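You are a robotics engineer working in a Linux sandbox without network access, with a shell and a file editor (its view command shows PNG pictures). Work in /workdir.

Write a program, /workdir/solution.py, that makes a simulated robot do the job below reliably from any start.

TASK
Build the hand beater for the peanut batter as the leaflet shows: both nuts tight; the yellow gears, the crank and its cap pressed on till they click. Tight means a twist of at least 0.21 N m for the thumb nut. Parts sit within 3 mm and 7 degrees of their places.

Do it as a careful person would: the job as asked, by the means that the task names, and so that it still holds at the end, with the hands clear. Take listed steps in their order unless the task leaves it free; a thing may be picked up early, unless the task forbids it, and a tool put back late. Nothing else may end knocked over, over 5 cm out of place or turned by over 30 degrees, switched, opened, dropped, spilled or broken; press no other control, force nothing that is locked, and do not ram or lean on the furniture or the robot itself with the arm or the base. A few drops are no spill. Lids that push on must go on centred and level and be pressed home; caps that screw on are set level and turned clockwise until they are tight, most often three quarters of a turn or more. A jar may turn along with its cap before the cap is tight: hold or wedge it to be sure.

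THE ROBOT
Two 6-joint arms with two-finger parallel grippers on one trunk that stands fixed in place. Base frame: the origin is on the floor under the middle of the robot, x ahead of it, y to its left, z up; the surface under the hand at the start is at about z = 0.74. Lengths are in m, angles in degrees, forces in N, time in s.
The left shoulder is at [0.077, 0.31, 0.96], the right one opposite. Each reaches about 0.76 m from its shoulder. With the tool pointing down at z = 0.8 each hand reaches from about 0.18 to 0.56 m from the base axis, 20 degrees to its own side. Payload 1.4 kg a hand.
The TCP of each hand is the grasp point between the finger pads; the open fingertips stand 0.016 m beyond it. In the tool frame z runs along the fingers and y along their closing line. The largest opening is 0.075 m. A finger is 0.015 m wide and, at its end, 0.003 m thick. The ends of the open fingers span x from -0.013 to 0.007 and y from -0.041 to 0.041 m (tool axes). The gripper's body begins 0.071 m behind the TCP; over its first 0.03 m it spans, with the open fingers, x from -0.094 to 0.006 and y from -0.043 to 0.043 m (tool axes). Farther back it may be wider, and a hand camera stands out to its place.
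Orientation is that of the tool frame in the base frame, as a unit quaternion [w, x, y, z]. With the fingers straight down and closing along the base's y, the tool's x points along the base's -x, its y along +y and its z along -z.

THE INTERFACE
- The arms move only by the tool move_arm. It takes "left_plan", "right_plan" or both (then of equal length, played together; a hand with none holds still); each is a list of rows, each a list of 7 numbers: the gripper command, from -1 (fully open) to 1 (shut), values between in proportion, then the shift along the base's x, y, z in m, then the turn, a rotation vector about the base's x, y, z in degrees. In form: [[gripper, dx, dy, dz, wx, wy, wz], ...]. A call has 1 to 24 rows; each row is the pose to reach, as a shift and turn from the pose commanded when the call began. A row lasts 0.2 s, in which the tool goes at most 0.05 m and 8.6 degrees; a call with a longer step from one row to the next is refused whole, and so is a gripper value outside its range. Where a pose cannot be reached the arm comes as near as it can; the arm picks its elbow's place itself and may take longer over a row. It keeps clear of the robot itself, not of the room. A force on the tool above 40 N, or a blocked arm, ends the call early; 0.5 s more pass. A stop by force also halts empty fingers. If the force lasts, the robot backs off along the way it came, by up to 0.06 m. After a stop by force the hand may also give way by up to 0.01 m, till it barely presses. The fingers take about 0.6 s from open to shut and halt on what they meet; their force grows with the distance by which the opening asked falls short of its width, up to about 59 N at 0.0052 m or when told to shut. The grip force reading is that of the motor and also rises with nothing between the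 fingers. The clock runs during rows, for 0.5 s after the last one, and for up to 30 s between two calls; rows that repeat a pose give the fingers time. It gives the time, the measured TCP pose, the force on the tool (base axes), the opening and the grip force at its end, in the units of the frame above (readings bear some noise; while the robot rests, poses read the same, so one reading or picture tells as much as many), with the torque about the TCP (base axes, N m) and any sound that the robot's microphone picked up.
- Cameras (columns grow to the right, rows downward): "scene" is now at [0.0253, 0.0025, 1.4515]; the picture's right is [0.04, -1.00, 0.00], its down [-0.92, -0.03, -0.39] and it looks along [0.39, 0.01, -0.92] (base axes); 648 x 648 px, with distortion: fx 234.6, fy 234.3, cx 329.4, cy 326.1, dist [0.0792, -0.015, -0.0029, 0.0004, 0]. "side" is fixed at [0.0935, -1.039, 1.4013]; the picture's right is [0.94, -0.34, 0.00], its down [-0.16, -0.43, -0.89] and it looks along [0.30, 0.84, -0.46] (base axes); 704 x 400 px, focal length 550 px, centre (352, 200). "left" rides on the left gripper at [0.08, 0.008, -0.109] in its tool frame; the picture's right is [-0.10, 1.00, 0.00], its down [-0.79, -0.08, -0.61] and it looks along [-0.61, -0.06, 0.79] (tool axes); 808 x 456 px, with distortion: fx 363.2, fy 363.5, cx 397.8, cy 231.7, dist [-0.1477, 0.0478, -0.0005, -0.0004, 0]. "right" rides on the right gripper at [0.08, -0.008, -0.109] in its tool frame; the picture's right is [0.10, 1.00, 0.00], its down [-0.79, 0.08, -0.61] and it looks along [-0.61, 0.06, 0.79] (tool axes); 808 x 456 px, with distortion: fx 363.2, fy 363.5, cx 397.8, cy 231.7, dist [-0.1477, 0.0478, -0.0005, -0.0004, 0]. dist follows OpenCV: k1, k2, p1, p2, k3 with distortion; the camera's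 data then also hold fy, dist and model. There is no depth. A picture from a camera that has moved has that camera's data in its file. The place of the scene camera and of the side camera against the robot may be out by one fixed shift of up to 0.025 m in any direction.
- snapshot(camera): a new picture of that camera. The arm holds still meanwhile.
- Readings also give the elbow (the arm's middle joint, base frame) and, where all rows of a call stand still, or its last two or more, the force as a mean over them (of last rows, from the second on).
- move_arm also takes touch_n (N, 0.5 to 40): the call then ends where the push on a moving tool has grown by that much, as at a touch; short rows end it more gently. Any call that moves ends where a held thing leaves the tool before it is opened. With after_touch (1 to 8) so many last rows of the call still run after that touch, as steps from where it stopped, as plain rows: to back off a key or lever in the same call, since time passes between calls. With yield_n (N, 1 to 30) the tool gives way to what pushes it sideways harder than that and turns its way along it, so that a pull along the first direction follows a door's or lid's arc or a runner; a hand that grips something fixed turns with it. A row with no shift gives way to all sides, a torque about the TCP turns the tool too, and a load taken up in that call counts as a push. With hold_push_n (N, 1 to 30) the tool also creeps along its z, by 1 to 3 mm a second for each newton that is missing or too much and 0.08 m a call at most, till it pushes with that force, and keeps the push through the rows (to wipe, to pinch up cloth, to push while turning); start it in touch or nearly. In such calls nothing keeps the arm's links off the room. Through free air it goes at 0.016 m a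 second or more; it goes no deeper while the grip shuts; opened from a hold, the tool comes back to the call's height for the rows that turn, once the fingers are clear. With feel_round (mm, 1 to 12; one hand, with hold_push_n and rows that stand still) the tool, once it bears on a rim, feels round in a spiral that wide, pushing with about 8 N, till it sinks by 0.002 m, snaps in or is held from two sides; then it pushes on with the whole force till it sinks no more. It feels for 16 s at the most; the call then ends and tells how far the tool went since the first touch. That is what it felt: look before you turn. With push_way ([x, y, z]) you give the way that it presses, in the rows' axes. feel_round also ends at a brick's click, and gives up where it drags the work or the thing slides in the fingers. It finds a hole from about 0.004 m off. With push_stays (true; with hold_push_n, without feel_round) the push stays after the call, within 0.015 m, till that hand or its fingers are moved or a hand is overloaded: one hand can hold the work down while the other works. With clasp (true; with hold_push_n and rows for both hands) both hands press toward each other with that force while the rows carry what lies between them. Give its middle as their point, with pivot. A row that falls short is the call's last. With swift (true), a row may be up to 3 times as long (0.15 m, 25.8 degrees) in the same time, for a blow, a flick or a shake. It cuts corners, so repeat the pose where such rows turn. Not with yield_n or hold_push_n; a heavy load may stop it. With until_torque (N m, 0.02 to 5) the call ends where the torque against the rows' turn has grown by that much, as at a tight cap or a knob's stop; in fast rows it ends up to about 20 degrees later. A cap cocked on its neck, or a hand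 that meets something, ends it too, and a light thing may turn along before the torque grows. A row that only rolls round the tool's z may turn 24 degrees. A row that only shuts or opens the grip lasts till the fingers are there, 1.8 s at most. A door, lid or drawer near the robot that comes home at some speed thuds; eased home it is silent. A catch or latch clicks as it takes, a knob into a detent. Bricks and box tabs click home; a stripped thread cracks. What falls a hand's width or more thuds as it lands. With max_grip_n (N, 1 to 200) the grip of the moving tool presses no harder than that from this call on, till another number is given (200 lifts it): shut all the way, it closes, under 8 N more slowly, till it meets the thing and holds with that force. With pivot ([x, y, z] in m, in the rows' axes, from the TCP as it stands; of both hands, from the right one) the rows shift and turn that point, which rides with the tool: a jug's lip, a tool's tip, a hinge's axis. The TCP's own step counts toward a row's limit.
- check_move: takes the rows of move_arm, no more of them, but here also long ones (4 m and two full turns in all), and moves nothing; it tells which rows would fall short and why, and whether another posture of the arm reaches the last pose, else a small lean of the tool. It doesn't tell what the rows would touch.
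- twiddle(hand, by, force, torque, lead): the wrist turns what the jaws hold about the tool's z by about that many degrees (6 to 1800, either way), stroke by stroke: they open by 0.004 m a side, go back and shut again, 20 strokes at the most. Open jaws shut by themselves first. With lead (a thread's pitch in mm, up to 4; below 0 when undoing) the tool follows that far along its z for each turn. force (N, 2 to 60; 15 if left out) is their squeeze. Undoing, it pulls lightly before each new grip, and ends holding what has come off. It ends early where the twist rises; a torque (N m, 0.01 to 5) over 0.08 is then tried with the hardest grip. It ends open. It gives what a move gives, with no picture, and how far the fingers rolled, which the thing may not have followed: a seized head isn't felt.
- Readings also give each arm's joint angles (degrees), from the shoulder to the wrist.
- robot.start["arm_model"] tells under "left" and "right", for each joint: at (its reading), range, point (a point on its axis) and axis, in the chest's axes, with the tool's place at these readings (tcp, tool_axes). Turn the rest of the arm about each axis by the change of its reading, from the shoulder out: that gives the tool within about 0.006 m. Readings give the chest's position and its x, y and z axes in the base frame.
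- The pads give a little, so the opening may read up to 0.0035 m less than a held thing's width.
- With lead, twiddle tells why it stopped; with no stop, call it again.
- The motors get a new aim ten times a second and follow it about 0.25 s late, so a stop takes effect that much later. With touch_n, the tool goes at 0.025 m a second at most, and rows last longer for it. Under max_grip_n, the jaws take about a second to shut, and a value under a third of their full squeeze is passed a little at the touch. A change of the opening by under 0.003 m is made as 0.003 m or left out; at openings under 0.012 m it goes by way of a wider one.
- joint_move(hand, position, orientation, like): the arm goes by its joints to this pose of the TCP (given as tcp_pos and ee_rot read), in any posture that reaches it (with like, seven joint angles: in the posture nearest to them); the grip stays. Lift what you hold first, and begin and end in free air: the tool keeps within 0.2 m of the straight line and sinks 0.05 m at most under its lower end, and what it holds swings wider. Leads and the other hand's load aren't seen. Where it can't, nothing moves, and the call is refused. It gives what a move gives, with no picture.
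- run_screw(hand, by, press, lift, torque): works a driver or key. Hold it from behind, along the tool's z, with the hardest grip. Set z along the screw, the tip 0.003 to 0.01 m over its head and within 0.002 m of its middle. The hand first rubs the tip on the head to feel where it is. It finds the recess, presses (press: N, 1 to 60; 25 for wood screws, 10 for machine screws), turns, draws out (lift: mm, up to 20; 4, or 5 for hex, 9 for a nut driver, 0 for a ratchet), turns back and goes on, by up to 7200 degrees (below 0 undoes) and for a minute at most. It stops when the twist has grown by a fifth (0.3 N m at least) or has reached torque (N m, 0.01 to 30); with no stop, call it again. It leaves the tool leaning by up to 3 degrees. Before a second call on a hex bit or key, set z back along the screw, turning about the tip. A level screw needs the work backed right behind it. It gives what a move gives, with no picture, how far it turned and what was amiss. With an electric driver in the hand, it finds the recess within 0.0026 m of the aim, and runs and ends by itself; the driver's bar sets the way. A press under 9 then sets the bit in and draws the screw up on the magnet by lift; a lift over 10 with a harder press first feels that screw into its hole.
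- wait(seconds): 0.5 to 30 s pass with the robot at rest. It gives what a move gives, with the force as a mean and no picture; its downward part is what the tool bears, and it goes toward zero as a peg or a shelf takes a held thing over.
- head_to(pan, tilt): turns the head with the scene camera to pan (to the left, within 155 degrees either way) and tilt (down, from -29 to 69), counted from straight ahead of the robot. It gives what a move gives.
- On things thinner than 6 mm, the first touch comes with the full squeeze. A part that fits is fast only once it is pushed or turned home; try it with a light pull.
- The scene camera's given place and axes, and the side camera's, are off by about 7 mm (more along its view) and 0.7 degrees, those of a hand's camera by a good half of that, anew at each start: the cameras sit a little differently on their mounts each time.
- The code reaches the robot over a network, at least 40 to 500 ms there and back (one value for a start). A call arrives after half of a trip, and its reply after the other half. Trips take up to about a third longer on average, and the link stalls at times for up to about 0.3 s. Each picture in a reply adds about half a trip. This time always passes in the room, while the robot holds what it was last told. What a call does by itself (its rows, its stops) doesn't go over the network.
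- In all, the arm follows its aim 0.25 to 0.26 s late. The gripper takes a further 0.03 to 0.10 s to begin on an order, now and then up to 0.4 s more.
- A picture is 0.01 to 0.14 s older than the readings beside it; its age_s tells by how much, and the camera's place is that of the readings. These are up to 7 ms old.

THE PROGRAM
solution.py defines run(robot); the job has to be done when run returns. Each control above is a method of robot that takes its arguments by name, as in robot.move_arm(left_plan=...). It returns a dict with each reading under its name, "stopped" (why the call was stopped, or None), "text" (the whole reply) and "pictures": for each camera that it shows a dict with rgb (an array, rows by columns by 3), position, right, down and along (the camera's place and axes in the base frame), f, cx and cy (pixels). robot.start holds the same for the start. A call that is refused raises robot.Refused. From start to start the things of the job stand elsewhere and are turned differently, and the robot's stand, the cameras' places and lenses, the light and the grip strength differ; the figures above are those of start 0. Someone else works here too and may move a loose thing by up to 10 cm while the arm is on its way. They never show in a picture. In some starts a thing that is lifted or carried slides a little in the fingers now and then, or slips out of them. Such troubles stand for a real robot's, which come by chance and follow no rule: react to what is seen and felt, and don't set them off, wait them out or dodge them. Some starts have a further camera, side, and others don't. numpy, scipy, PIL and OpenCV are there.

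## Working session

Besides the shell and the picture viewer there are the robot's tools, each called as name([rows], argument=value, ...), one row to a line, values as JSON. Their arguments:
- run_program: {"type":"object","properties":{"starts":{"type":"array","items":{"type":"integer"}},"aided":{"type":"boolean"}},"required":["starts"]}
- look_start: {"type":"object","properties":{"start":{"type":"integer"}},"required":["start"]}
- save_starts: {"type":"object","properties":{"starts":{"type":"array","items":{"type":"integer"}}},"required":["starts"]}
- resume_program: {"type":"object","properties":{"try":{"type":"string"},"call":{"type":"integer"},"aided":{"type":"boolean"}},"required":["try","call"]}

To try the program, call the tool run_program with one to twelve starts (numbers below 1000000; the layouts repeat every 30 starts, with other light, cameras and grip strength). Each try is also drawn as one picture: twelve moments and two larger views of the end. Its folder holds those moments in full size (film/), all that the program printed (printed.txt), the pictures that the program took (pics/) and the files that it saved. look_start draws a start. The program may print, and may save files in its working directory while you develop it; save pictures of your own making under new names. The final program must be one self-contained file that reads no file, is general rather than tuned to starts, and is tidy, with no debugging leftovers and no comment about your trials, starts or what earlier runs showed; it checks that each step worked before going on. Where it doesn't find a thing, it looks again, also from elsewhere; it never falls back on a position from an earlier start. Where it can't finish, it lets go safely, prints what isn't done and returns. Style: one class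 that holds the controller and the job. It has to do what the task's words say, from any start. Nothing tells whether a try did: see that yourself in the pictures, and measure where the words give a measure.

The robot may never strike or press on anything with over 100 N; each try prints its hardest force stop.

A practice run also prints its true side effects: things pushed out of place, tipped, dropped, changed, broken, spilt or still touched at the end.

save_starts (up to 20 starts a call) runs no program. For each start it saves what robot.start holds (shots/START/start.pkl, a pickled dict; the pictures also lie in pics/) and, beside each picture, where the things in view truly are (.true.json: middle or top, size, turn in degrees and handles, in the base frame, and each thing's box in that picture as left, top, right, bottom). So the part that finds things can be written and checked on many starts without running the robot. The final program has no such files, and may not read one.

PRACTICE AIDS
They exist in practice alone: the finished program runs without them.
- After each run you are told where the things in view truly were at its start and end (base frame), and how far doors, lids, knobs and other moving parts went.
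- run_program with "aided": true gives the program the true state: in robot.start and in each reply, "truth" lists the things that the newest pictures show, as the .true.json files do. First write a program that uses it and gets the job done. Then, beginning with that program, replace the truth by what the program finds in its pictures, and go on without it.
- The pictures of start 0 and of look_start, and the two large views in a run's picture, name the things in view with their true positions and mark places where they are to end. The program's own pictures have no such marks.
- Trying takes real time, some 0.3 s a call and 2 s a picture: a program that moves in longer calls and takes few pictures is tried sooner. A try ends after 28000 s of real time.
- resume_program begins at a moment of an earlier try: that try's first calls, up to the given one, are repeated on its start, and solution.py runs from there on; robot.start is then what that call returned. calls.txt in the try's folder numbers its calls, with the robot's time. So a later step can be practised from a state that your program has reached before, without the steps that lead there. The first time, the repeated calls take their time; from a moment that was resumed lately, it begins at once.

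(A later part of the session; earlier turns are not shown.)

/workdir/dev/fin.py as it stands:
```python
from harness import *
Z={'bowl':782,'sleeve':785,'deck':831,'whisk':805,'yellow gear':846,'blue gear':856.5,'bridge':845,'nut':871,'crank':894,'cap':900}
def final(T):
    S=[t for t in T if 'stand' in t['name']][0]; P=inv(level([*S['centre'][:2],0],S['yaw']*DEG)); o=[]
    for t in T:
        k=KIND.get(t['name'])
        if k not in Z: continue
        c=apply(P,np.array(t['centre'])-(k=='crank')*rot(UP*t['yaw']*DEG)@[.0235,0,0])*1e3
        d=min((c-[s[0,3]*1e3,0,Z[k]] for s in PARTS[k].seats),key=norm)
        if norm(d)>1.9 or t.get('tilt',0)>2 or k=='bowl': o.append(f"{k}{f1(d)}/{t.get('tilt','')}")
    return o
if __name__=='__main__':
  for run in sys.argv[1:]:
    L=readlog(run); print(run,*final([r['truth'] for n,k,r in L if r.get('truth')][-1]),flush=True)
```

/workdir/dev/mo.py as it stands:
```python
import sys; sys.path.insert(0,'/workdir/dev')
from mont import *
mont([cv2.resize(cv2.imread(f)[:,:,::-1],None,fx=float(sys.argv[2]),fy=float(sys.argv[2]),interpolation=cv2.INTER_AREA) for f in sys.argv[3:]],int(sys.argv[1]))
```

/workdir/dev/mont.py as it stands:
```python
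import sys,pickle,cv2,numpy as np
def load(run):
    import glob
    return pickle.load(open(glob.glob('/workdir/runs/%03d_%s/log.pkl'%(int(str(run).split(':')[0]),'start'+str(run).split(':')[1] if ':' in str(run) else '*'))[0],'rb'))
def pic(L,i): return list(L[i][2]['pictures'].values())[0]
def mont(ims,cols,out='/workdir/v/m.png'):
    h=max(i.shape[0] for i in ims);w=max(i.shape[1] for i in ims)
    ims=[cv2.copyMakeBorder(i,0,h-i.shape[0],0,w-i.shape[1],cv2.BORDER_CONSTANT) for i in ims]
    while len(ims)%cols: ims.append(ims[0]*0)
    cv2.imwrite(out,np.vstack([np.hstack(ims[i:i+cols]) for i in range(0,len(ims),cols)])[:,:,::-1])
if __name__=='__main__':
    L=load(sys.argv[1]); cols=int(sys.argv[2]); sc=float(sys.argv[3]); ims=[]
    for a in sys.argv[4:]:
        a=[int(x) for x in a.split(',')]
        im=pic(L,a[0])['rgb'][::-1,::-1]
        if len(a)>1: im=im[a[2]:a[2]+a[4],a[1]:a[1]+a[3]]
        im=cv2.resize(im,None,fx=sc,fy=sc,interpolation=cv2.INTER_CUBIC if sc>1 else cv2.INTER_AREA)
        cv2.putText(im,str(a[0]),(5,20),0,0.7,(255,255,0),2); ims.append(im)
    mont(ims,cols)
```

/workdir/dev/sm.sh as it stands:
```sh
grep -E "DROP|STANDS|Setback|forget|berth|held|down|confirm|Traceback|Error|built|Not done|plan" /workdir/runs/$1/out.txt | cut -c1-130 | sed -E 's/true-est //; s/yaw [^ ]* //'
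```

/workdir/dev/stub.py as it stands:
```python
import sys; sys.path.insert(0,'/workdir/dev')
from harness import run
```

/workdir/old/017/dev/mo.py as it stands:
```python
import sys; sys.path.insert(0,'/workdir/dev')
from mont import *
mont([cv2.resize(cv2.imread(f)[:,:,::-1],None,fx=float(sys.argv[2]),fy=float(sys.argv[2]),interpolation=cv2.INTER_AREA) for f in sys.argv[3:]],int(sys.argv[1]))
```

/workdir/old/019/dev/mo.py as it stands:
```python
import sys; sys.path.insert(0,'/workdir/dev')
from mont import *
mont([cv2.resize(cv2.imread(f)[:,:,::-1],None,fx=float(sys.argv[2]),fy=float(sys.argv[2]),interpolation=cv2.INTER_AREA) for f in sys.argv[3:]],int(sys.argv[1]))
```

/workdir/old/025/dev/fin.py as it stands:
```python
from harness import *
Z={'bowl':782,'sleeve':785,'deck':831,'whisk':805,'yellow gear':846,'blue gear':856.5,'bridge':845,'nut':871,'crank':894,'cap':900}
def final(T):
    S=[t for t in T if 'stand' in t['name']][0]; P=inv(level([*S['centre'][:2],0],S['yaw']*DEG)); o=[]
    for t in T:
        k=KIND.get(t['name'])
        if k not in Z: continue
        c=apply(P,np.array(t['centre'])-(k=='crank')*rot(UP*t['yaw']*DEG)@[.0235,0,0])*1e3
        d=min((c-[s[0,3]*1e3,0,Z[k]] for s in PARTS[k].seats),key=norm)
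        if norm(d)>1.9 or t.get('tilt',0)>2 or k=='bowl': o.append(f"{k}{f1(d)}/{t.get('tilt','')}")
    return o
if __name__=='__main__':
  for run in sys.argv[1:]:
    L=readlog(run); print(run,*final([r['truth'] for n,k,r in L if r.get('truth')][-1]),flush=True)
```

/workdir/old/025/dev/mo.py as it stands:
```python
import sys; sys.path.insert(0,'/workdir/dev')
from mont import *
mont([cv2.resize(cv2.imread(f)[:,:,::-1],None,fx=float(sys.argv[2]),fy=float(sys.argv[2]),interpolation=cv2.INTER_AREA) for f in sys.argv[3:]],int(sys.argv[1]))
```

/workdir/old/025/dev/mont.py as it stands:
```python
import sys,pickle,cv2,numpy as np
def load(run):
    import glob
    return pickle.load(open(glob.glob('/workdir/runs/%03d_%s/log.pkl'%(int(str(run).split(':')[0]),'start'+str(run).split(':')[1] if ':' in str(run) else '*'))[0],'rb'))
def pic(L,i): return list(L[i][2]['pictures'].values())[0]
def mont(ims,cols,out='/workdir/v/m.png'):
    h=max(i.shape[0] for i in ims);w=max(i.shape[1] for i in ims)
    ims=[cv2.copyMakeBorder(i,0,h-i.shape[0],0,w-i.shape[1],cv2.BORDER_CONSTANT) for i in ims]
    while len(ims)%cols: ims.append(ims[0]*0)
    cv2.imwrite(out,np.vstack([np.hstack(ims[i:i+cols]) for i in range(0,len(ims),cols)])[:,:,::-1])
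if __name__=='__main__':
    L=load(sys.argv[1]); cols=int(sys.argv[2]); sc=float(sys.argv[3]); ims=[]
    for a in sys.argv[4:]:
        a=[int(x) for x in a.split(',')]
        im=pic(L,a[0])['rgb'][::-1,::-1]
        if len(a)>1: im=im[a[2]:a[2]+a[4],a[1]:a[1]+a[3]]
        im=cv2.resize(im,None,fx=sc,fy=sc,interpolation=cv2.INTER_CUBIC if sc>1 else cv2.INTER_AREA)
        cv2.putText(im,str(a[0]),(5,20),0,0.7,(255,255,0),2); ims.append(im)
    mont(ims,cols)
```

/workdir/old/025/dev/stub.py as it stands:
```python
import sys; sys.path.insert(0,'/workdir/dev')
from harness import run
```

```bash
cd /workdir; P=runs/035_start310/pics; python dev/mo.py 3 0.62 $P/162_right.png $P/187_left.png $P/191_left.png $P/193_left.png $P/201_left.png $P/213_left.png $P/224_left.png $P/246_left.png $P/258_left.png $P/260_left.png $P/268_left.png $P/279_left.png
```

```text
(no output)
```

View /workdir/v/m.png

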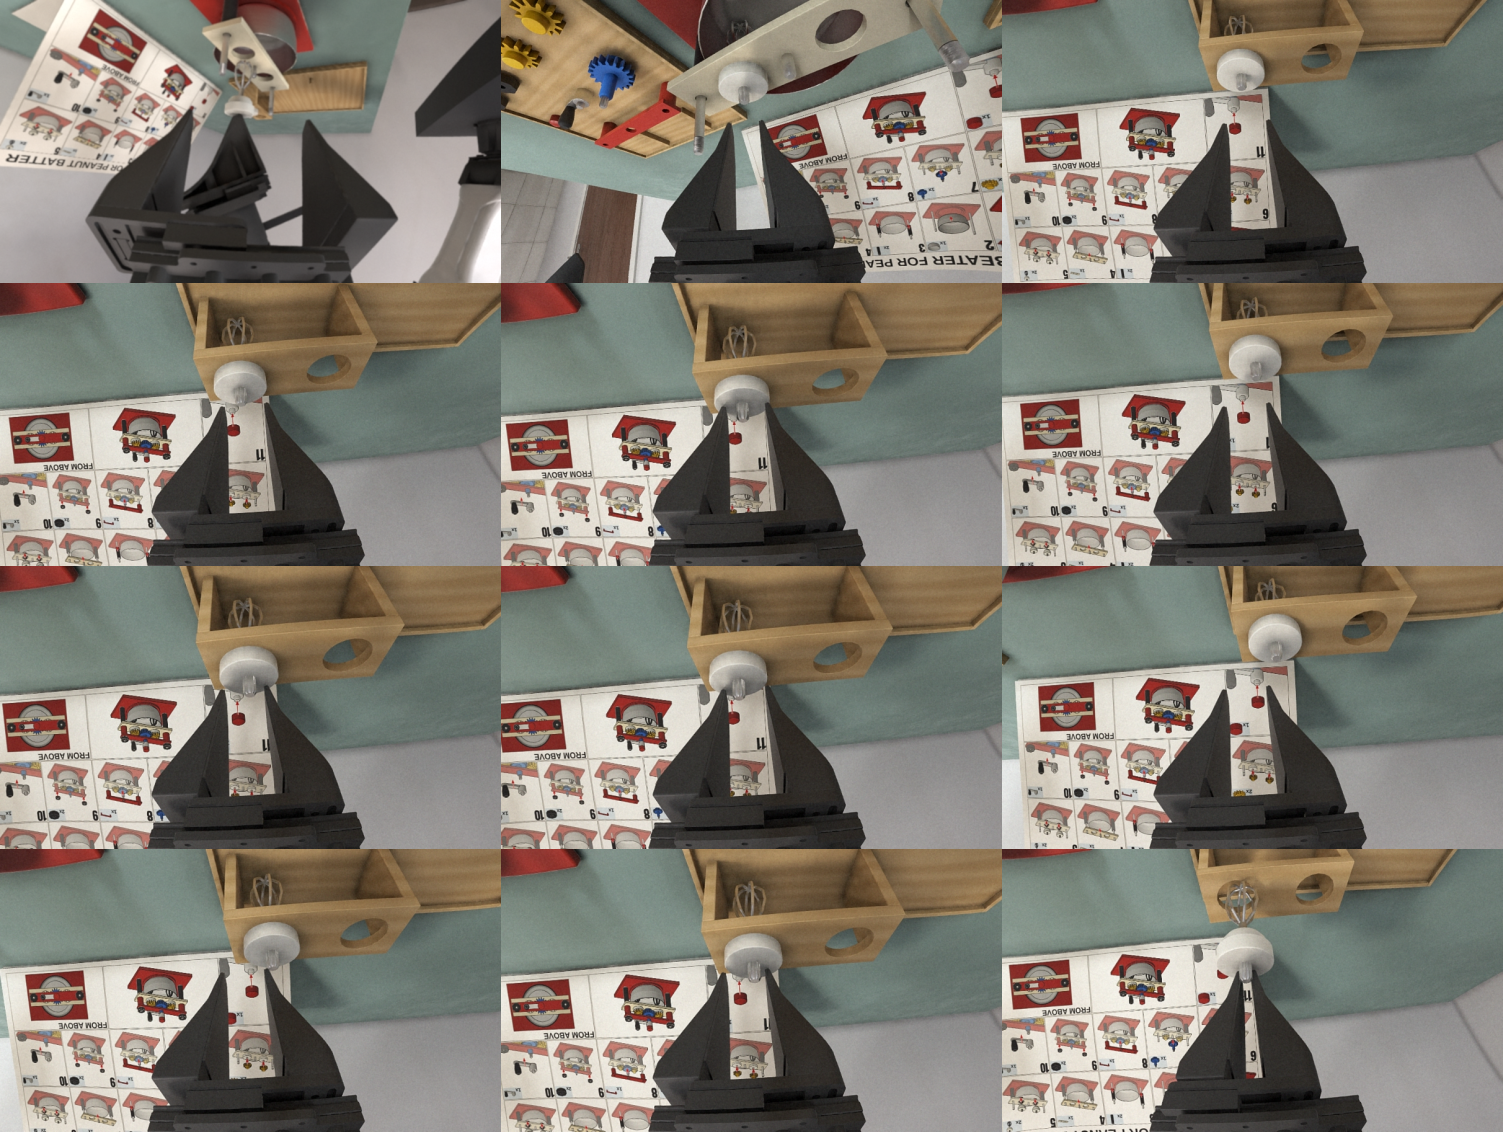

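```bash
cd /workdir; cmp solution.py old/035/solution.py && cp dev/stub.py solution.py; cat dev/exp.py
```

```text
from harness import *
def main(B): B.build() if B.robot.last["clock"]<1 else B.work()
```

run_program(starts=[310,311,322,323,324,325,326,327,328,329,330,331], aided=true)

```text
start 310: the program ran to its end; ended at 1355 s after 717 calls; force stops 0; side effects: none; picture: runs/036_start310/film.png
truly, at the start (base frame, m): beater stand middle [0.451, 0.059, 0.808], turned -90.0 degrees; beater bowl middle [0.372, 0.383, 0.778], turned -90.0 degrees; gear deck middle [0.558, -0.193, 0.771], turned -90.0 degrees; spacer sleeve middle [0.468, 0.279, 0.781], turned -90.0 degrees; beater whisk middle [0.558, 0.344, 0.795], turned -90.0 degrees; spacer sleeve middle [0.408, 0.278, 0.781], turned -90.0 degrees; beater whisk middle [0.558, 0.279, 0.795], turned -90.0 degrees; large gear middle [0.414, -0.129, 0.778], turned -90.0 degrees; gear bridge middle [0.483, -0.193, 0.767], turned -90.0 degrees; small gear middle [0.339, -0.119, 0.758], turned -90.0 degrees; thumb nut middle [0.34, -0.259, 0.755], turned -90.0 degrees; small gear middle [0.34, -0.189, 0.758], turned -90.0 degrees; thumb nut middle [0.341, -0.319, 0.755], turned -90.0 degrees; beater crank middle [0.415, -0.237, 0.767], turned -90.0 degrees; hub cap middle [0.416, -0.319, 0.755], turned -90.0 degrees; gear tray middle [0.45, -0.214, 0.749], turned -90.0 degrees
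truly, at the end (base frame, m): beater stand middle [0.451, 0.059, 0.808], turned -90.0 degrees; beater bowl middle [0.451, 0.059, 0.782], turned -126.0 degrees; gear deck middle [0.45, 0.059, 0.831], turned -90.0 degrees; spacer sleeve middle [0.451, 0.139, 0.785], turned -163.0 degrees; beater whisk middle [0.45, 0.022, 0.805], turned -123.0 degrees; spacer sleeve middle [0.45, -0.021, 0.785], turned -173.0 degrees; beater whisk middle [0.45, 0.097, 0.805], turned -124.0 degrees; large gear middle [0.45, 0.059, 0.857], turned -71.0 degrees; gear bridge middle [0.451, 0.058, 0.845], turned -90.0 degrees; small gear middle [0.45, 0.097, 0.846], turned -61.0 degrees; thumb nut middle [0.451, 0.139, 0.871], turned -67.0 degrees; small gear middle [0.45, 0.022, 0.846], turned -60.0 degrees; thumb nut middle [0.45, -0.021, 0.871], turned -85.0 degrees; beater crank middle [0.451, 0.035, 0.894], turned -90.0 degrees; hub cap middle [0.45, 0.058, 0.901], turned -45.0 degrees; whisk tray middle [0.447, 0.379, 0.778], turned -90.0 degrees
real 2249 cpu 280 calls 717 pics 214

start 311: the program ran to its end; ended at 1173 s after 600 calls; force stops 0; side effects: none; picture: runs/036_start311/film.png
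truly, at the start (base frame, m): beater stand middle [0.488, 0.058, 0.808], turned -90.0 degrees; beater bowl middle [0.421, 0.383, 0.778], turned -89.0 degrees; gear deck middle [0.605, -0.19, 0.771], turned -90.0 degrees; spacer sleeve middle [0.517, 0.279, 0.781], turned -89.0 degrees; beater whisk middle [0.606, 0.346, 0.795], turned -89.0 degrees; spacer sleeve middle [0.457, 0.279, 0.781], turned -89.0 degrees; beater whisk middle [0.607, 0.281, 0.795], turned -89.0 degrees; large gear middle [0.462, -0.125, 0.778], turned -90.0 degrees; gear bridge middle [0.53, -0.19, 0.767], turned -90.0 degrees; small gear middle [0.387, -0.115, 0.758], turned -90.0 degrees; thumb nut middle [0.387, -0.255, 0.755], turned -90.0 degrees; small gear middle [0.387, -0.185, 0.758], turned -90.0 degrees; thumb nut middle [0.387, -0.315, 0.755], turned -90.0 degrees; beater crank middle [0.462, -0.233, 0.767], turned -90.0 degrees; hub cap middle [0.462, -0.315, 0.755], turned -90.0 degrees; gear tray middle [0.497, -0.21, 0.749], turned -90.0 degrees
truly, at the end (base frame, m): beater stand middle [0.487, 0.058, 0.808], turned -90.0 degrees; beater bowl middle [0.488, 0.057, 0.782], turned -134.0 degrees; gear deck middle [0.487, 0.057, 0.831], turned -90.0 degrees; spacer sleeve middle [0.487, 0.138, 0.785], turned -176.0 degrees; beater whisk middle [0.487, 0.02, 0.805], turned -114.0 degrees; spacer sleeve middle [0.487, -0.022, 0.785], turned -149.0 degrees; beater whisk middle [0.487, 0.095, 0.805], turned -119.0 degrees; large gear middle [0.487, 0.057, 0.857], turned -73.0 degrees; gear bridge middle [0.488, 0.057, 0.845], turned -90.0 degrees; small gear middle [0.487, 0.095, 0.846], turned -90.0 degrees; thumb nut middle [0.487, 0.138, 0.871], turned -70.0 degrees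; small gear middle [0.487, 0.02, 0.846], turned -84.0 degrees; thumb nut middle [0.487, -0.022, 0.871], turned -87.0 degrees; beater crank middle [0.487, 0.033, 0.894], turned -91.0 degrees; hub cap middle [0.487, 0.056, 0.9], turned -44.0 degrees; whisk tray middle [0.495, 0.379, 0.778], turned -89.0 degrees
real 2069 cpu 227 calls 600 pics 177

start 322: the program ran to its end; ended at 1266 s after 603 calls; force stops 0; side effects: none; picture: runs/036_start322/film.png
truly, at the start (base frame, m): beater stand middle [0.497, 0.053, 0.808], turned -87.0 degrees; beater bowl middle [0.412, 0.377, 0.778], turned -85.0 degrees; gear deck middle [0.605, -0.19, 0.771], turned -90.0 degrees; spacer sleeve middle [0.516, 0.281, 0.781], turned -85.0 degrees; beater whisk middle [0.6, 0.354, 0.795], turned -85.0 degrees; spacer sleeve middle [0.457, 0.276, 0.781], turned -85.0 degrees; beater whisk middle [0.606, 0.289, 0.795], turned -85.0 degrees; large gear middle [0.462, -0.125, 0.778], turned -90.0 degrees; gear bridge middle [0.53, -0.19, 0.767], turned -90.0 degrees; small gear middle [0.387, -0.115, 0.758], turned -90.0 degrees; thumb nut middle [0.387, -0.255, 0.755], turned -90.0 degrees; small gear middle [0.387, -0.185, 0.758], turned -90.0 degrees; thumb nut middle [0.387, -0.315, 0.755], turned -90.0 degrees; beater crank middle [0.462, -0.233, 0.767], turned -90.0 degrees; hub cap middle [0.462, -0.315, 0.755], turned -90.0 degrees; whisk tray middle [0.487, 0.379, 0.778], turned -85.0 degrees
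truly, at the end (base frame, m): beater stand middle [0.497, 0.052, 0.808], turned -87.0 degrees; beater bowl middle [0.497, 0.052, 0.782], turned -114.0 degrees; gear deck middle [0.496, 0.052, 0.831], turned -87.0 degrees; spacer sleeve middle [0.493, 0.132, 0.785], turned -161.0 degrees; beater whisk middle [0.498, 0.015, 0.805], turned -119.0 degrees; spacer sleeve middle [0.501, -0.028, 0.785], turned -145.0 degrees; beater whisk middle [0.495, 0.09, 0.805], turned -119.0 degrees; large gear middle [0.497, 0.052, 0.857], turned -67.0 degrees; gear bridge middle [0.497, 0.052, 0.845], turned -87.0 degrees; small gear middle [0.495, 0.09, 0.846], turned -91.0 degrees; thumb nut middle [0.492, 0.132, 0.871], turned -66.0 degrees; small gear middle [0.498, 0.015, 0.846], turned -86.0 degrees; thumb nut middle [0.501, -0.028, 0.871], turned -88.0 degrees; beater crank middle [0.498, 0.028, 0.894], turned -87.0 degrees; hub cap middle [0.497, 0.051, 0.901], turned -45.0 degrees; whisk tray middle [0.487, 0.379, 0.778], turned -85.0 degrees
real 2174 cpu 208 calls 603 pics 176

start 323: the program ran to its end; ended at 1294 s after 648 calls; force stops 0; side effects: none; picture: runs/036_start323/film.png
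truly, at the start (base frame, m): beater stand middle [0.498, 0.076, 0.808], turned -108.0 degrees; beater bowl middle [0.426, 0.379, 0.778], turned -91.0 degrees; gear deck middle [0.605, -0.19, 0.771], turned -90.0 degrees; spacer sleeve middle [0.519, 0.272, 0.781], turned -91.0 degrees; beater whisk middle [0.61, 0.336, 0.795], turned -91.0 degrees; spacer sleeve middle [0.459, 0.273, 0.781], turned -91.0 degrees; beater whisk middle [0.609, 0.271, 0.795], turned -91.0 degrees; large gear middle [0.462, -0.125, 0.778], turned -90.0 degrees; gear bridge middle [0.53, -0.19, 0.767], turned -90.0 degrees; small gear middle [0.387, -0.115, 0.758], turned -90.0 degrees; thumb nut middle [0.387, -0.255, 0.755], turned -90.0 degrees; small gear middle [0.387, -0.185, 0.758], turned -90.0 degrees; thumb nut middle [0.387, -0.315, 0.755], turned -90.0 degrees; beater crank middle [0.462, -0.233, 0.767], turned -90.0 degrees; hub cap middle [0.462, -0.315, 0.755], turned -90.0 degrees; whisk tray middle [0.501, 0.373, 0.778], turned -91.0 degrees
truly, at the end (base frame, m): beater stand middle [0.498, 0.076, 0.808], turned -108.0 degrees; beater bowl middle [0.498, 0.075, 0.782], turned -133.0 degrees; gear deck middle [0.497, 0.075, 0.831], turned -108.0 degrees; spacer sleeve middle [0.523, 0.151, 0.785], turned -106.0 degrees; beater whisk middle [0.486, 0.04, 0.805], turned -122.0 degrees; spacer sleeve middle [0.473, 0.0, 0.785], turned -105.0 degrees; beater whisk middle [0.509, 0.112, 0.805], turned -106.0 degrees; large gear middle [0.497, 0.075, 0.857], turned -68.0 degrees; gear bridge middle [0.498, 0.075, 0.845], turned -108.0 degrees; small gear middle [0.486, 0.04, 0.846], turned -78.0 degrees; thumb nut middle [0.523, 0.152, 0.871], turned -80.0 degrees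; small gear middle [0.509, 0.112, 0.846], turned -48.0 degrees; thumb nut middle [0.473, 0.0, 0.871], turned -94.0 degrees; beater crank middle [0.49, 0.052, 0.894], turned -107.0 degrees; hub cap middle [0.497, 0.074, 0.901], turned -45.0 degrees; whisk tray middle [0.501, 0.373, 0.778], turned -91.0 degrees
real 2217 cpu 219 calls 648 pics 197

start 324: the program ran to its end; ended at 1211 s after 583 calls; force stops 0; side effects: none; picture: runs/036_start324/film.png
truly, at the start (base frame, m): beater stand middle [0.493, 0.06, 0.808], turned -100.0 degrees; beater bowl middle [0.427, 0.354, 0.778], turned -90.0 degrees; gear deck middle [0.605, -0.19, 0.771], turned -90.0 degrees; spacer sleeve middle [0.522, 0.25, 0.781], turned -90.0 degrees; beater whisk middle [0.612, 0.315, 0.795], turned -90.0 degrees; spacer sleeve middle [0.462, 0.249, 0.781], turned -90.0 degrees; beater whisk middle [0.612, 0.25, 0.795], turned -90.0 degrees; large gear middle [0.462, -0.125, 0.778], turned -90.0 degrees; gear bridge middle [0.53, -0.19, 0.767], turned -90.0 degrees; small gear middle [0.387, -0.115, 0.758], turned -90.0 degrees; thumb nut middle [0.387, -0.255, 0.755], turned -90.0 degrees; small gear middle [0.387, -0.185, 0.758], turned -90.0 degrees; thumb nut middle [0.387, -0.315, 0.755], turned -90.0 degrees; beater crank middle [0.462, -0.233, 0.767], turned -90.0 degrees; hub cap middle [0.462, -0.315, 0.755], turned -90.0 degrees; whisk tray middle [0.502, 0.35, 0.778], turned -90.0 degrees
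truly, at the end (base frame, m): beater stand middle [0.492, 0.06, 0.808], turned -100.0 degrees; beater bowl middle [0.492, 0.061, 0.782], turned -133.0 degrees; gear deck middle [0.492, 0.06, 0.831], turned -100.0 degrees; spacer sleeve middle [0.506, 0.139, 0.785], turned -103.0 degrees; beater whisk middle [0.485, 0.023, 0.805], turned -113.0 degrees; spacer sleeve middle [0.478, -0.019, 0.785], turned -149.0 degrees; beater whisk middle [0.498, 0.097, 0.805], turned -122.0 degrees; large gear middle [0.492, 0.059, 0.857], turned -82.0 degrees; gear bridge middle [0.493, 0.06, 0.845], turned -100.0 degrees; small gear middle [0.498, 0.097, 0.846], turned -70.0 degrees; thumb nut middle [0.507, 0.139, 0.871], turned -63.0 degrees; small gear middle [0.485, 0.023, 0.846], turned -70.0 degrees; thumb nut middle [0.478, -0.018, 0.871], turned -87.0 degrees; beater crank middle [0.488, 0.036, 0.894], turned -100.0 degrees; hub cap middle [0.492, 0.059, 0.9], turned -46.0 degrees; whisk tray middle [0.502, 0.35, 0.778], turned -90.0 degrees
real 2148 cpu 207 calls 583 pics 170

start 325: the program ran to its end; ended at 1271 s after 597 calls; force stops 0; side effects: none; picture: runs/036_start325/film.png
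truly, at the start (base frame, m): beater stand middle [0.497, 0.074, 0.808], turned -98.0 degrees; beater bowl middle [0.425, 0.363, 0.778], turned -91.0 degrees; gear deck middle [0.605, -0.19, 0.771], turned -90.0 degrees; spacer sleeve middle [0.519, 0.257, 0.781], turned -91.0 degrees; beater whisk middle [0.609, 0.321, 0.795], turned -91.0 degrees; spacer sleeve middle [0.459, 0.257, 0.781], turned -91.0 degrees; beater whisk middle [0.609, 0.256, 0.795], turned -91.0 degrees; large gear middle [0.462, -0.125, 0.778], turned -90.0 degrees; gear bridge middle [0.53, -0.19, 0.767], turned -90.0 degrees; small gear middle [0.387, -0.115, 0.758], turned -90.0 degrees; thumb nut middle [0.387, -0.255, 0.755], turned -90.0 degrees; small gear middle [0.387, -0.185, 0.758], turned -90.0 degrees; thumb nut middle [0.387, -0.315, 0.755], turned -90.0 degrees; beater crank middle [0.462, -0.233, 0.767], turned -90.0 degrees; hub cap middle [0.462, -0.315, 0.755], turned -90.0 degrees; gear tray middle [0.497, -0.21, 0.749], turned -90.0 degrees
truly, at the end (base frame, m): beater stand middle [0.496, 0.075, 0.808], turned -98.0 degrees; beater bowl middle [0.497, 0.074, 0.782], turned -136.0 degrees; gear deck middle [0.495, 0.074, 0.831], turned -98.0 degrees; spacer sleeve middle [0.507, 0.154, 0.785], turned -104.0 degrees; beater whisk middle [0.5, 0.111, 0.805], turned -123.0 degrees; spacer sleeve middle [0.485, -0.004, 0.785], turned -150.0 degrees; beater whisk middle [0.491, 0.037, 0.805], turned -127.0 degrees; large gear middle [0.496, 0.074, 0.857], turned -76.0 degrees; gear bridge middle [0.497, 0.074, 0.845], turned -98.0 degrees; small gear middle [0.491, 0.037, 0.846], turned -74.0 degrees; thumb nut middle [0.485, -0.005, 0.871], turned -72.0 degrees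; small gear middle [0.5, 0.111, 0.846], turned -68.0 degrees; thumb nut middle [0.508, 0.154, 0.871], turned -77.0 degrees; beater crank middle [0.492, 0.05, 0.894], turned -99.0 degrees; hub cap middle [0.496, 0.073, 0.9], turned -46.0 degrees; gear tray middle [0.497, -0.21, 0.749], turned -90.0 degrees
real 2141 cpu 209 calls 597 pics 171

start 326: the program ran to its end; ended at 1356 s after 793 calls; force stops 0; side effects: none; picture: runs/036_start326/film.png
truly, at the start (base frame, m): beater stand middle [0.506, 0.073, 0.808], turned -69.0 degrees; beater bowl middle [0.413, 0.361, 0.778], turned -86.0 degrees; gear deck middle [0.605, -0.19, 0.771], turned -90.0 degrees; spacer sleeve middle [0.515, 0.264, 0.781], turned -86.0 degrees; beater whisk middle [0.6, 0.336, 0.795], turned -86.0 degrees; spacer sleeve middle [0.456, 0.259, 0.781], turned -86.0 degrees; beater whisk middle [0.605, 0.271, 0.795], turned -86.0 degrees; large gear middle [0.462, -0.125, 0.778], turned -90.0 degrees; gear bridge middle [0.53, -0.19, 0.767], turned -90.0 degrees; small gear middle [0.387, -0.115, 0.758], turned -90.0 degrees; thumb nut middle [0.387, -0.255, 0.755], turned -90.0 degrees; small gear middle [0.387, -0.185, 0.758], turned -90.0 degrees; thumb nut middle [0.387, -0.315, 0.755], turned -90.0 degrees; beater crank middle [0.462, -0.233, 0.767], turned -90.0 degrees; hub cap middle [0.462, -0.315, 0.755], turned -90.0 degrees; gear tray middle [0.497, -0.21, 0.749], turned -90.0 degrees
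truly, at the end (base frame, m): beater stand middle [0.505, 0.071, 0.808], turned -70.0 degrees; beater bowl middle [0.504, 0.071, 0.782], turned -109.0 degrees; gear deck middle [0.504, 0.072, 0.831], turned -70.0 degrees; spacer sleeve middle [0.477, 0.147, 0.785], turned -146.0 degrees; beater whisk middle [0.518, 0.036, 0.805], turned -110.0 degrees; spacer sleeve middle [0.533, -0.003, 0.785], turned -130.0 degrees; beater whisk middle [0.491, 0.107, 0.805], turned -102.0 degrees; large gear middle [0.505, 0.072, 0.857], turned -69.0 degrees; gear bridge middle [0.505, 0.071, 0.845], turned -70.0 degrees; small gear middle [0.518, 0.036, 0.846], turned -98.0 degrees; thumb nut middle [0.477, 0.146, 0.871], turned -72.0 degrees; small gear middle [0.491, 0.107, 0.846], turned -71.0 degrees; thumb nut middle [0.533, -0.004, 0.871], turned -79.0 degrees; beater crank middle [0.514, 0.049, 0.894], turned -69.0 degrees; hub cap middle [0.505, 0.071, 0.901], turned -46.0 degrees; whisk tray middle [0.487, 0.362, 0.778], turned -86.0 degrees
real 2409 cpu 225 calls 793 pics 191

start 327: the program ran to its end; ended at 1195 s after 639 calls; force stops 0; side effects: none; picture: runs/036_start327/film.png
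truly, at the start (base frame, m): beater stand middle [0.495, 0.057, 0.808], turned -96.0 degrees; beater bowl middle [0.428, 0.382, 0.778], turned -90.0 degrees; gear deck middle [0.605, -0.19, 0.771], turned -90.0 degrees; spacer sleeve middle [0.523, 0.277, 0.781], turned -90.0 degrees; beater whisk middle [0.613, 0.342, 0.795], turned -90.0 degrees; spacer sleeve middle [0.463, 0.277, 0.781], turned -90.0 degrees; beater whisk middle [0.613, 0.277, 0.795], turned -90.0 degrees; large gear middle [0.462, -0.125, 0.778], turned -90.0 degrees; gear bridge middle [0.53, -0.19, 0.767], turned -90.0 degrees; small gear middle [0.387, -0.115, 0.758], turned -90.0 degrees; thumb nut middle [0.387, -0.255, 0.755], turned -90.0 degrees; small gear middle [0.387, -0.185, 0.758], turned -90.0 degrees; thumb nut middle [0.387, -0.315, 0.755], turned -90.0 degrees; beater crank middle [0.462, -0.233, 0.767], turned -90.0 degrees; hub cap middle [0.462, -0.315, 0.755], turned -90.0 degrees; whisk tray middle [0.503, 0.377, 0.778], turned -90.0 degrees
truly, at the end (base frame, m): beater stand middle [0.495, 0.057, 0.808], turned -96.0 degrees; beater bowl middle [0.495, 0.057, 0.782], turned -134.0 degrees; gear deck middle [0.495, 0.057, 0.831], turned -96.0 degrees; spacer sleeve middle [0.504, 0.136, 0.785], turned -107.0 degrees; beater whisk middle [0.491, 0.02, 0.805], turned -130.0 degrees; spacer sleeve middle [0.486, -0.023, 0.785], turned -152.0 degrees; beater whisk middle [0.5, 0.095, 0.805], turned -116.0 degrees; large gear middle [0.495, 0.057, 0.857], turned -77.0 degrees; gear bridge middle [0.495, 0.056, 0.845], turned -96.0 degrees; small gear middle [0.5, 0.095, 0.846], turned -69.0 degrees; thumb nut middle [0.486, -0.023, 0.871], turned -81.0 degrees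; small gear middle [0.491, 0.02, 0.846], turned -69.0 degrees; thumb nut middle [0.504, 0.136, 0.871], turned -66.0 degrees; beater crank middle [0.493, 0.033, 0.894], turned -96.0 degrees; hub cap middle [0.495, 0.056, 0.901], turned -45.0 degrees; whisk tray middle [0.503, 0.377, 0.778], turned -90.0 degrees
real 2152 cpu 216 calls 639 pics 180

start 328: the program ran to its end; ended at 1256 s after 709 calls; force stops 0; side effects: none; picture: runs/036_start328/film.png
truly, at the start (base frame, m): beater stand middle [0.495, 0.061, 0.808], turned -88.0 degrees; beater bowl middle [0.417, 0.357, 0.778], turned -91.0 degrees; gear deck middle [0.604, -0.191, 0.771], turned -88.0 degrees; spacer sleeve middle [0.511, 0.251, 0.781], turned -91.0 degrees; beater whisk middle [0.601, 0.315, 0.795], turned -91.0 degrees; spacer sleeve middle [0.451, 0.251, 0.781], turned -91.0 degrees; beater whisk middle [0.601, 0.25, 0.795], turned -91.0 degrees; large gear middle [0.459, -0.13, 0.778], turned -88.0 degrees; gear bridge middle [0.529, -0.193, 0.767], turned -88.0 degrees; small gear middle [0.384, -0.123, 0.758], turned -88.0 degrees; thumb nut middle [0.388, -0.263, 0.755], turned -88.0 degrees; small gear middle [0.386, -0.193, 0.758], turned -88.0 degrees; thumb nut middle [0.39, -0.323, 0.755], turned -88.0 degrees; beater crank middle [0.462, -0.239, 0.767], turned -88.0 degrees; hub cap middle [0.464, -0.32, 0.755], turned -88.0 degrees; whisk tray middle [0.492, 0.351, 0.778], turned -91.0 degrees
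truly, at the end (base frame, m): beater stand middle [0.493, 0.06, 0.808], turned -89.0 degrees; beater bowl middle [0.494, 0.06, 0.782], turned -119.0 degrees; gear deck middle [0.493, 0.059, 0.831], turned -88.0 degrees; spacer sleeve middle [0.491, 0.14, 0.785], turned -166.0 degrees; beater whisk middle [0.494, 0.022, 0.805], turned -105.0 degrees; spacer sleeve middle [0.495, -0.02, 0.785], turned -137.0 degrees; beater whisk middle [0.492, 0.097, 0.805], turned -122.0 degrees; large gear middle [0.493, 0.059, 0.856], turned -69.0 degrees; gear bridge middle [0.494, 0.059, 0.845], turned -89.0 degrees; small gear middle [0.492, 0.097, 0.846], turned -90.0 degrees; thumb nut middle [0.491, 0.14, 0.871], turned -69.0 degrees; small gear middle [0.494, 0.022, 0.846], turned -59.0 degrees; thumb nut middle [0.495, -0.02, 0.871], turned -106.0 degrees; beater crank middle [0.493, 0.036, 0.894], turned -89.0 degrees; hub cap middle [0.493, 0.059, 0.9], turned -43.0 degrees; whisk tray middle [0.491, 0.351, 0.778], turned -91.0 degrees
real 2364 cpu 250 calls 709 pics 187

start 329: the program ran to its end; ended at 1126 s after 612 calls; force stops 0; side effects: none; picture: runs/036_start329/film.png
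truly, at the start (base frame, m): beater stand middle [0.494, 0.028, 0.808], turned -97.0 degrees; beater bowl middle [0.42, 0.309, 0.778], turned -93.0 degrees; gear deck middle [0.605, -0.24, 0.771], turned -90.0 degrees; spacer sleeve middle [0.51, 0.2, 0.781], turned -93.0 degrees; beater whisk middle [0.603, 0.261, 0.795], turned -93.0 degrees; spacer sleeve middle [0.45, 0.203, 0.781], turned -93.0 degrees; beater whisk middle [0.6, 0.196, 0.795], turned -93.0 degrees; large gear middle [0.462, -0.175, 0.778], turned -90.0 degrees; gear bridge middle [0.53, -0.24, 0.767], turned -90.0 degrees; small gear middle [0.387, -0.165, 0.758], turned -90.0 degrees; thumb nut middle [0.387, -0.305, 0.755], turned -90.0 degrees; small gear middle [0.387, -0.235, 0.758], turned -90.0 degrees; thumb nut middle [0.387, -0.365, 0.755], turned -90.0 degrees; beater crank middle [0.462, -0.283, 0.767], turned -90.0 degrees; hub cap middle [0.462, -0.365, 0.755], turned -90.0 degrees; gear tray middle [0.497, -0.26, 0.749], turned -90.0 degrees
truly, at the end (base frame, m): beater stand middle [0.493, 0.028, 0.808], turned -97.0 degrees; beater bowl middle [0.494, 0.028, 0.782], turned -139.0 degrees; gear deck middle [0.492, 0.027, 0.831], turned -97.0 degrees; spacer sleeve middle [0.503, 0.107, 0.785], turned -91.0 degrees; beater whisk middle [0.488, -0.01, 0.805], turned -124.0 degrees; spacer sleeve middle [0.483, -0.051, 0.785], turned -145.0 degrees; beater whisk middle [0.497, 0.065, 0.805], turned -107.0 degrees; large gear middle [0.492, 0.027, 0.857], turned -58.0 degrees; gear bridge middle [0.493, 0.027, 0.845], turned -97.0 degrees; small gear middle [0.488, -0.01, 0.846], turned -68.0 degrees; thumb nut middle [0.503, 0.107, 0.871], turned -68.0 degrees; small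 gear middle [0.497, 0.065, 0.846], turned -67.0 degrees; thumb nut middle [0.483, -0.052, 0.871], turned -42.0 degrees; beater crank middle [0.49, 0.003, 0.894], turned -97.0 degrees; hub cap middle [0.492, 0.026, 0.901], turned -45.0 degrees; whisk tray middle [0.494, 0.3, 0.778], turned -93.0 degrees
real 1978 cpu 207 calls 612 pics 176

start 330: the program ran to its end; ended at 1341 s after 645 calls; force stops 0; side effects: none; picture: runs/036_start330/film.png
truly, at the start (base frame, m): beater stand middle [0.506, 0.018, 0.808], turned -82.0 degrees; beater bowl middle [0.412, 0.319, 0.778], turned -89.0 degrees; gear deck middle [0.608, -0.248, 0.771], turned -91.0 degrees; spacer sleeve middle [0.508, 0.215, 0.781], turned -89.0 degrees; beater whisk middle [0.598, 0.281, 0.795], turned -89.0 degrees; spacer sleeve middle [0.448, 0.215, 0.781], turned -89.0 degrees; beater whisk middle [0.598, 0.216, 0.795], turned -89.0 degrees; large gear middle [0.465, -0.182, 0.778], turned -91.0 degrees; gear bridge middle [0.533, -0.247, 0.767], turned -91.0 degrees; small gear middle [0.391, -0.171, 0.758], turned -91.0 degrees; thumb nut middle [0.389, -0.311, 0.755], turned -91.0 degrees; small gear middle [0.39, -0.241, 0.758], turned -91.0 degrees; thumb nut middle [0.388, -0.371, 0.755], turned -91.0 degrees; beater crank middle [0.464, -0.29, 0.767], turned -91.0 degrees; hub cap middle [0.463, -0.372, 0.755], turned -91.0 degrees; gear tray middle [0.499, -0.267, 0.749], turned -91.0 degrees
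truly, at the end (base frame, m): beater stand middle [0.506, 0.018, 0.808], turned -82.0 degrees; beater bowl middle [0.507, 0.019, 0.782], turned -133.0 degrees; gear deck middle [0.505, 0.018, 0.831], turned -83.0 degrees; spacer sleeve middle [0.495, 0.097, 0.785], turned -156.0 degrees; beater whisk middle [0.51, -0.019, 0.805], turned -116.0 degrees; spacer sleeve middle [0.516, -0.061, 0.785], turned -133.0 degrees; beater whisk middle [0.5, 0.055, 0.805], turned -90.0 degrees; large gear middle [0.505, 0.017, 0.857], turned -83.0 degrees; gear bridge middle [0.506, 0.017, 0.845], turned -83.0 degrees; small gear middle [0.51, -0.019, 0.846], turned -54.0 degrees; thumb nut middle [0.516, -0.061, 0.871], turned -92.0 degrees; small gear middle [0.5, 0.055, 0.846], turned -52.0 degrees; thumb nut middle [0.495, 0.097, 0.871], turned -26.0 degrees; beater crank middle [0.509, -0.006, 0.894], turned -82.0 degrees; hub cap middle [0.506, 0.017, 0.901], turned -31.0 degrees; whisk tray middle [0.487, 0.315, 0.778], turned -90.0 degrees
real 2244 cpu 262 calls 645 pics 186

start 331: the program ran to its end; ended at 1136 s after 585 calls; force stops 0; side effects: none; picture: runs/036_start331/film.png
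truly, at the start (base frame, m): beater stand middle [0.474, 0.078, 0.808], turned -85.0 degrees; beater bowl middle [0.371, 0.372, 0.778], turned -88.0 degrees; gear deck middle [0.555, -0.19, 0.771], turned -90.0 degrees; spacer sleeve middle [0.469, 0.27, 0.781], turned -88.0 degrees; beater whisk middle [0.557, 0.338, 0.795], turned -88.0 degrees; spacer sleeve middle [0.409, 0.268, 0.781], turned -88.0 degrees; beater whisk middle [0.559, 0.273, 0.795], turned -88.0 degrees; large gear middle [0.412, -0.125, 0.778], turned -90.0 degrees; gear bridge middle [0.48, -0.19, 0.767], turned -90.0 degrees; small gear middle [0.337, -0.115, 0.758], turned -90.0 degrees; thumb nut middle [0.337, -0.255, 0.755], turned -90.0 degrees; small gear middle [0.337, -0.185, 0.758], turned -90.0 degrees; thumb nut middle [0.337, -0.315, 0.755], turned -90.0 degrees; beater crank middle [0.412, -0.233, 0.767], turned -90.0 degrees; hub cap middle [0.412, -0.315, 0.755], turned -90.0 degrees; gear tray middle [0.447, -0.21, 0.749], turned -90.0 degrees
truly, at the end (base frame, m): beater stand middle [0.474, 0.077, 0.808], turned -86.0 degrees; beater bowl middle [0.474, 0.078, 0.782], turned -117.0 degrees; gear deck middle [0.473, 0.077, 0.831], turned -86.0 degrees; spacer sleeve middle [0.467, 0.157, 0.785], turned -165.0 degrees; beater whisk middle [0.476, 0.04, 0.805], turned -75.0 degrees; spacer sleeve middle [0.479, -0.003, 0.785], turned -149.0 degrees; beater whisk middle [0.471, 0.115, 0.805], turned -118.0 degrees; large gear middle [0.473, 0.077, 0.857], turned -66.0 degrees; gear bridge middle [0.474, 0.077, 0.845], turned -86.0 degrees; small gear middle [0.471, 0.115, 0.846], turned -88.0 degrees; thumb nut middle [0.468, 0.157, 0.871], turned -73.0 degrees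; small gear middle [0.476, 0.04, 0.846], turned -86.0 degrees; thumb nut middle [0.48, -0.002, 0.871], turned -83.0 degrees; beater crank middle [0.476, 0.053, 0.894], turned -85.0 degrees; hub cap middle [0.473, 0.076, 0.901], turned -45.0 degrees; whisk tray middle [0.445, 0.37, 0.778], turned -88.0 degrees
real 2041 cpu 205 calls 585 pics 170
```

```bash
cd /workdir; cp old/035/solution.py solution.py; grep -E "Setback|Not done|built" runs/036_start*/out.txt | cut -c10-150; cd dev; python fin.py $(cd ../runs; ls -d 036_*) 2>&1 | tail -14
```

```text
start310/out.txt:Setback: out of place: bowl
start310/out.txt:Setback: the bowl is not in the fingers
start310/out.txt:Setback: the bridge is not in the fingers
start310/out.txt:The beater is built.
start311/out.txt:Setback: the bowl is no longer where it was seen
start311/out.txt:The beater is built.
start322/out.txt:The beater is built.
start323/out.txt:Setback: the whisk is nowhere to be seen
start323/out.txt:The beater is built.
start324/out.txt:The beater is built.
start325/out.txt:Setback: the bowl is no longer where it was seen
start325/out.txt:The beater is built.
start326/out.txt:Setback: the bowl is not in the fingers
start326/out.txt:The beater is built.
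start327/out.txt:Setback: out of place: whisk
start327/out.txt:The beater is built.
start328/out.txt:Setback: the nut does not come tight on the bridge
start328/out.txt:The beater is built.
start329/out.txt:The beater is built.
start330/out.txt:Setback: the yellow gear is no longer where it was seen
start330/out.txt:Setback: out of place: bowl
start330/out.txt:The beater is built.
start331/out.txt:The beater is built.
Traceback (most recent call last):
  File "/workdir/dev/fin.py", line 14, in <module>
    L=readlog(run); print(run,*final([r['truth'] for n,k,r in L if r.get('truth')][-1]),flush=True)
  File "/workdir/dev/harness.py", line 28, in readlog
    f=open(glob.glob('/workdir/runs/%03d_%s/log.pk'%(int(str(run).split(':')[0]),'start'+str(run).split(':')[1] if ':' in str(run) else '*'))[0],'rb'); L=[]
                                                     ~~~^^^^^^^^^^^^^^^^^^^^^^^^
ValueError: invalid literal for int() with base 10: '036_start310'
```

```bash
cd /workdir; bash dev/sm.sh 036_start310 | sed -n '/plan whisk/,/plan yellow/p' | head -50; echo; for s in 311 322 323 324 325 326 327 328 329 330 331; do echo $s; bash dev/sm.sh 036_start$s | sed -n '/plan whisk/,/plan yellow/p' | grep -E "confirm|held" | awk '{printf "%s ", ($2=="confirm")?$3:"held"$4" "$5" "$6" |"}'; echo; done
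```

```text
   plan whisk left 1.56 [ 25.   0.  -0. -30.]
  >224 confirm 0.66 [-4.7 -2.4 -0.3] tilt 0 z [12 98] 
  >226 confirm 0.56 [-4.7 -2.4 -0.2] tilt 0 z [12 98] 
  >228 confirm 0.45 [-5.2 -2.3 -0.2] tilt 0 z [12 98] 
  >231 held whisk [-0.2 -0.1 0.4 -0.2 -0.6 0.1] [-5.8 -2.7 0.4] tilt 1 z [81 169] 
  >244 down whisk [-0.2 0.5 -0.3 -0.0 0.1 -0.1] 
   plan whisk left 1.56 [ 25.   0.  -0. -30.]
  >253 confirm 0.66 [-4.4 -2.7 -0.1] tilt 0 z [12 98] 
  >255 confirm 0.51 [-4.7 -2.5 -0.1] tilt 0 z [12 98] 
  >258 confirm 0.35 [-6.3 -2.3 -0.1] tilt 0 z [12 98] 
  >261 held whisk [0.9 0.0 -0.7 0.1 1.3 -0.6] [-5.8 -2.5 0.7] tilt 1 z [81 169] 
  >271 down whisk [0.2 -0.6 -0.8 -0.0 -0.1 -0.2] 
   plan yellow gear right 1.46 [30.  0. 30. 60.]

311
0.64 0.59 0.47 held[0.0 -0.2 1.0 | 0.60 0.57 0.48 held[-1.0 -0.1 1.1 | 
322
0.65 0.58 0.50 held[0.8 -0.1 -0.1 | 0.65 0.59 0.46 held[0.9 0.0 -0.1 | 
323
0.63 0.56 0.47 held[0.5 -0.1 0.1 | 0.62 0.56 0.43 held[0.0 -0.1 0.0 | 
324
0.64 0.53 0.46 held[0.5 -0.1 -0.3 | 0.64 0.56 0.50 held[0.5 -0.2 0.6 | 
325
0.58 0.48 0.39 held[-0.7 -0.1 1.4 | 0.60 0.57 0.39 held[0.2 -0.3 -0.1 | 
326
0.65 0.57 0.49 held[0.6 0.0 -0.3 | 0.64 0.57 0.49 held[0.4 -0.1 -0.3 | 
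327
0.66 0.55 0.56 held[1.4 -0.1 -0.3 | 0.58 0.48 0.51 held[0.2 -0.0 0.2 | 0.69 0.64 0.52 held[-0.2 -0.3 0.4 | 
328
0.61 0.55 0.43 held[0.3 0.2 -0.1 | 0.58 0.44 0.44 held[-0.0 0.0 0.4 | 
329
0.66 0.55 0.47 held[1.1 -0.2 0.1 | 0.64 0.30 0.21 held[5.0 -0.1 -1.6 | 
330
0.63 0.54 0.50 held[0.1 0.0 0.3 | 0.65 0.58 0.49 held[-0.3 -0.1 0.5 | 
331
0.67 0.55 0.47 held[-0.5 -0.1 -0.5 | 0.66 0.50 0.37 held[0.7 -0.1 -0.1 | 
```

```bash
cd /workdir/dev; python fin.py $(for s in 310 311 322 323 324 325 326 327 328 329 330 331; do echo 36:$s; done) 2>&1 | tail -14; cd ..; echo; awk '/plan whisk/{n++} n==2' runs/036_start329/out.txt | head -24 | cut -c1-190
```

```text
36:310 bowl[0.0 0.0 0.0]/0
36:311 bowl[1.0 1.0 0.0]/0 cap[2.0 0.0 0.0]/1
36:322 bowl[-0.0 0.0 0.0]/0
36:323 bowl[1.0 0.3 0.0]/0 cap[2.2 -0.3 1.0]/1
36:324 bowl[-1.0 -0.2 0.0]/0
36:325 bowl[0.9 1.1 0.0]/0 cap[2.0 0.3 0.0]/1
36:326 bowl[-0.3 -0.9 0.0]/0
36:327 bowl[0.0 0.0 0.0]/0
36:328 bowl[0.0 1.0 0.0]/0
36:329 bowl[-0.1 1.0 0.0]/0 cap[2.1 -0.7 1.0]/1
36:330 bowl[-0.9 1.1 0.0]/0
36:331 bowl[-1.0 0.1 0.0]/0

   plan whisk left 1.47 [ 30.   0. -15. -30.]
   #178 l 12r d[110.3 203.3 -8.2 1.3 2.7 15.1] z891.3 F[0 -0 1] T[0.05 0.01 0.02] o26.4/0 lag[0.9 0.2 3.1 0.2 -0.5 0.1] {'swift': False} 
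   #179 fit left 0.60/0.62 sta79 tra24 dec82 bow54
  >179 confirm 0.64 true-est [-14.1 0.0 0.0] yaw -93.0/-93 tilt 0 z [12 98] 
   #180 l 4r d[-0.3 0.8 -31.2 0.0 0.1 -0.2] z861.2 F[-1 0 1] T[0.03 0.00 0.02] o26.4/0 lag[1.4 0.1 4.2 0.1 -0.5 0.2] {'swift': False} 
   #181 fit left 0.45/0.45 sta44 tra28 dec80 bow60 whi30
  >181 confirm 0.30 true-est [-17.6 0.9 -0.0] yaw -93.0/-95 tilt 0 z [12 98] 
   #182 l 5r d[3.0 -0.2 -17.5 0.2 0.2 0.0] z842.5 F[-1 1 1] T[0.04 0.03 -0.01] o26.4/0 lag[-1.5 -0.1 3.0 0.3 0.1 0.1] {'swift': False} 
   #183 l 2r d[0.7 -0.4 -0.4 -0.0 -0.1 -0.1] z842.3 F[-4 1 0] T[0.04 0.03 0.01] o26.4/0 lag[-2.0 -0.1 3.2 0.3 0.1 0.2] {'swift': False} 
   #184 l 2r d[0.6 -0.2 -0.3 -0.0 -0.1 -0.1] z842.4 F[-0 2 1] T[-0.02 0.05 0.00] o26.4/0 lag[-0.1 -0.4 3.6 0.1 -0.1 0.2] {'swift': False} 
   #185 fit left 0.45/0.46 sta44 dec77 bow63 sle56 whi21
  >185 confirm 0.21 true-est [-20.0 1.4 -0.0] yaw -93.0/-96 tilt 0 z [12 98] 
   #186 l 2r d[0.0 0.0 0.0 0.0 0.0 0.0] z842.3 F[-1 -0 1] T[0.00 -0.02 0.02] o6.9/52 lag[1.2 -0.3 3.5 0.2 -0.3 0.2]  
   #187 l 12r d[1.6 0.3 82.6 0.1 -0.0 0.1] z916.8 F[-1 -0 -2] T[-0.01 -0.05 0.03] o6.6/52 lag[-0.4 -0.1 -4.5 0.2 0.5 0.2] {'swift': False} 
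   #188 fit left 0.59/0.56 tra26 dec84 bow69 whi55
  >188 held whisk [5.0 -0.1 -1.6 -0.3 -0.8 -0.2] true-est [-17.1 0.2 1.2] yaw -93.0/-96 tilt 1 z [85 172] 
   watch 60 0.31
   #189 r 7r d[9.2 72.4 -0.9 -0.0 0.1 -0.0] z953.1 F[-1 -1 0] T[0.00 0.00 0.06] o75.0/0 lag[-1.2 -1.1 0.4 0.1 0.1 0.3] {'swift': False} 
   #190 l 15r d[-102.9 -127.4 7.4 -0.1 0.5 -15.0] z926.0 F[8 -3 2] T[0.02 0.08 -0.01] o6.6/52 lag[-2.9 0.7 -2.8 0.2 0.8 -0.1] {'swift': False} 
   #191 fit left 0.58/0.58 sta60 tra30 dec63 bow73 whi56 whi57
   #192 fit right 0.66/0.66 sta64 dec66 bow73 whi61 whi51
  >192 off whisk [-3.6 3.2 71.8 1.0 1.6 -0.5] true-est [-14.7 0.2 -0.3] yaw -108.0/-111 tilt 2 z [93 181] 
   #193 l 3r d[1.5 -2.5 -6.7 -1.1 -1.3 0.4] z916.9 F[1 -1 1] T[0.08 0.07 0.05] o6.6/52 lag[-1.7 3.2 -5.2 0.6 0.8 0.0] {'swift': False} 
   #194 l 2r d[0.6 -0.3 1.6 -0.2 -0.1 0.1] z918.3 F[-0 1 -2] T[0.01 -0.03 0.00] o6.6/52 lag[-2.1 2.2 -5.4 0.6 0.8 -0.3] {'swift': False} 
```

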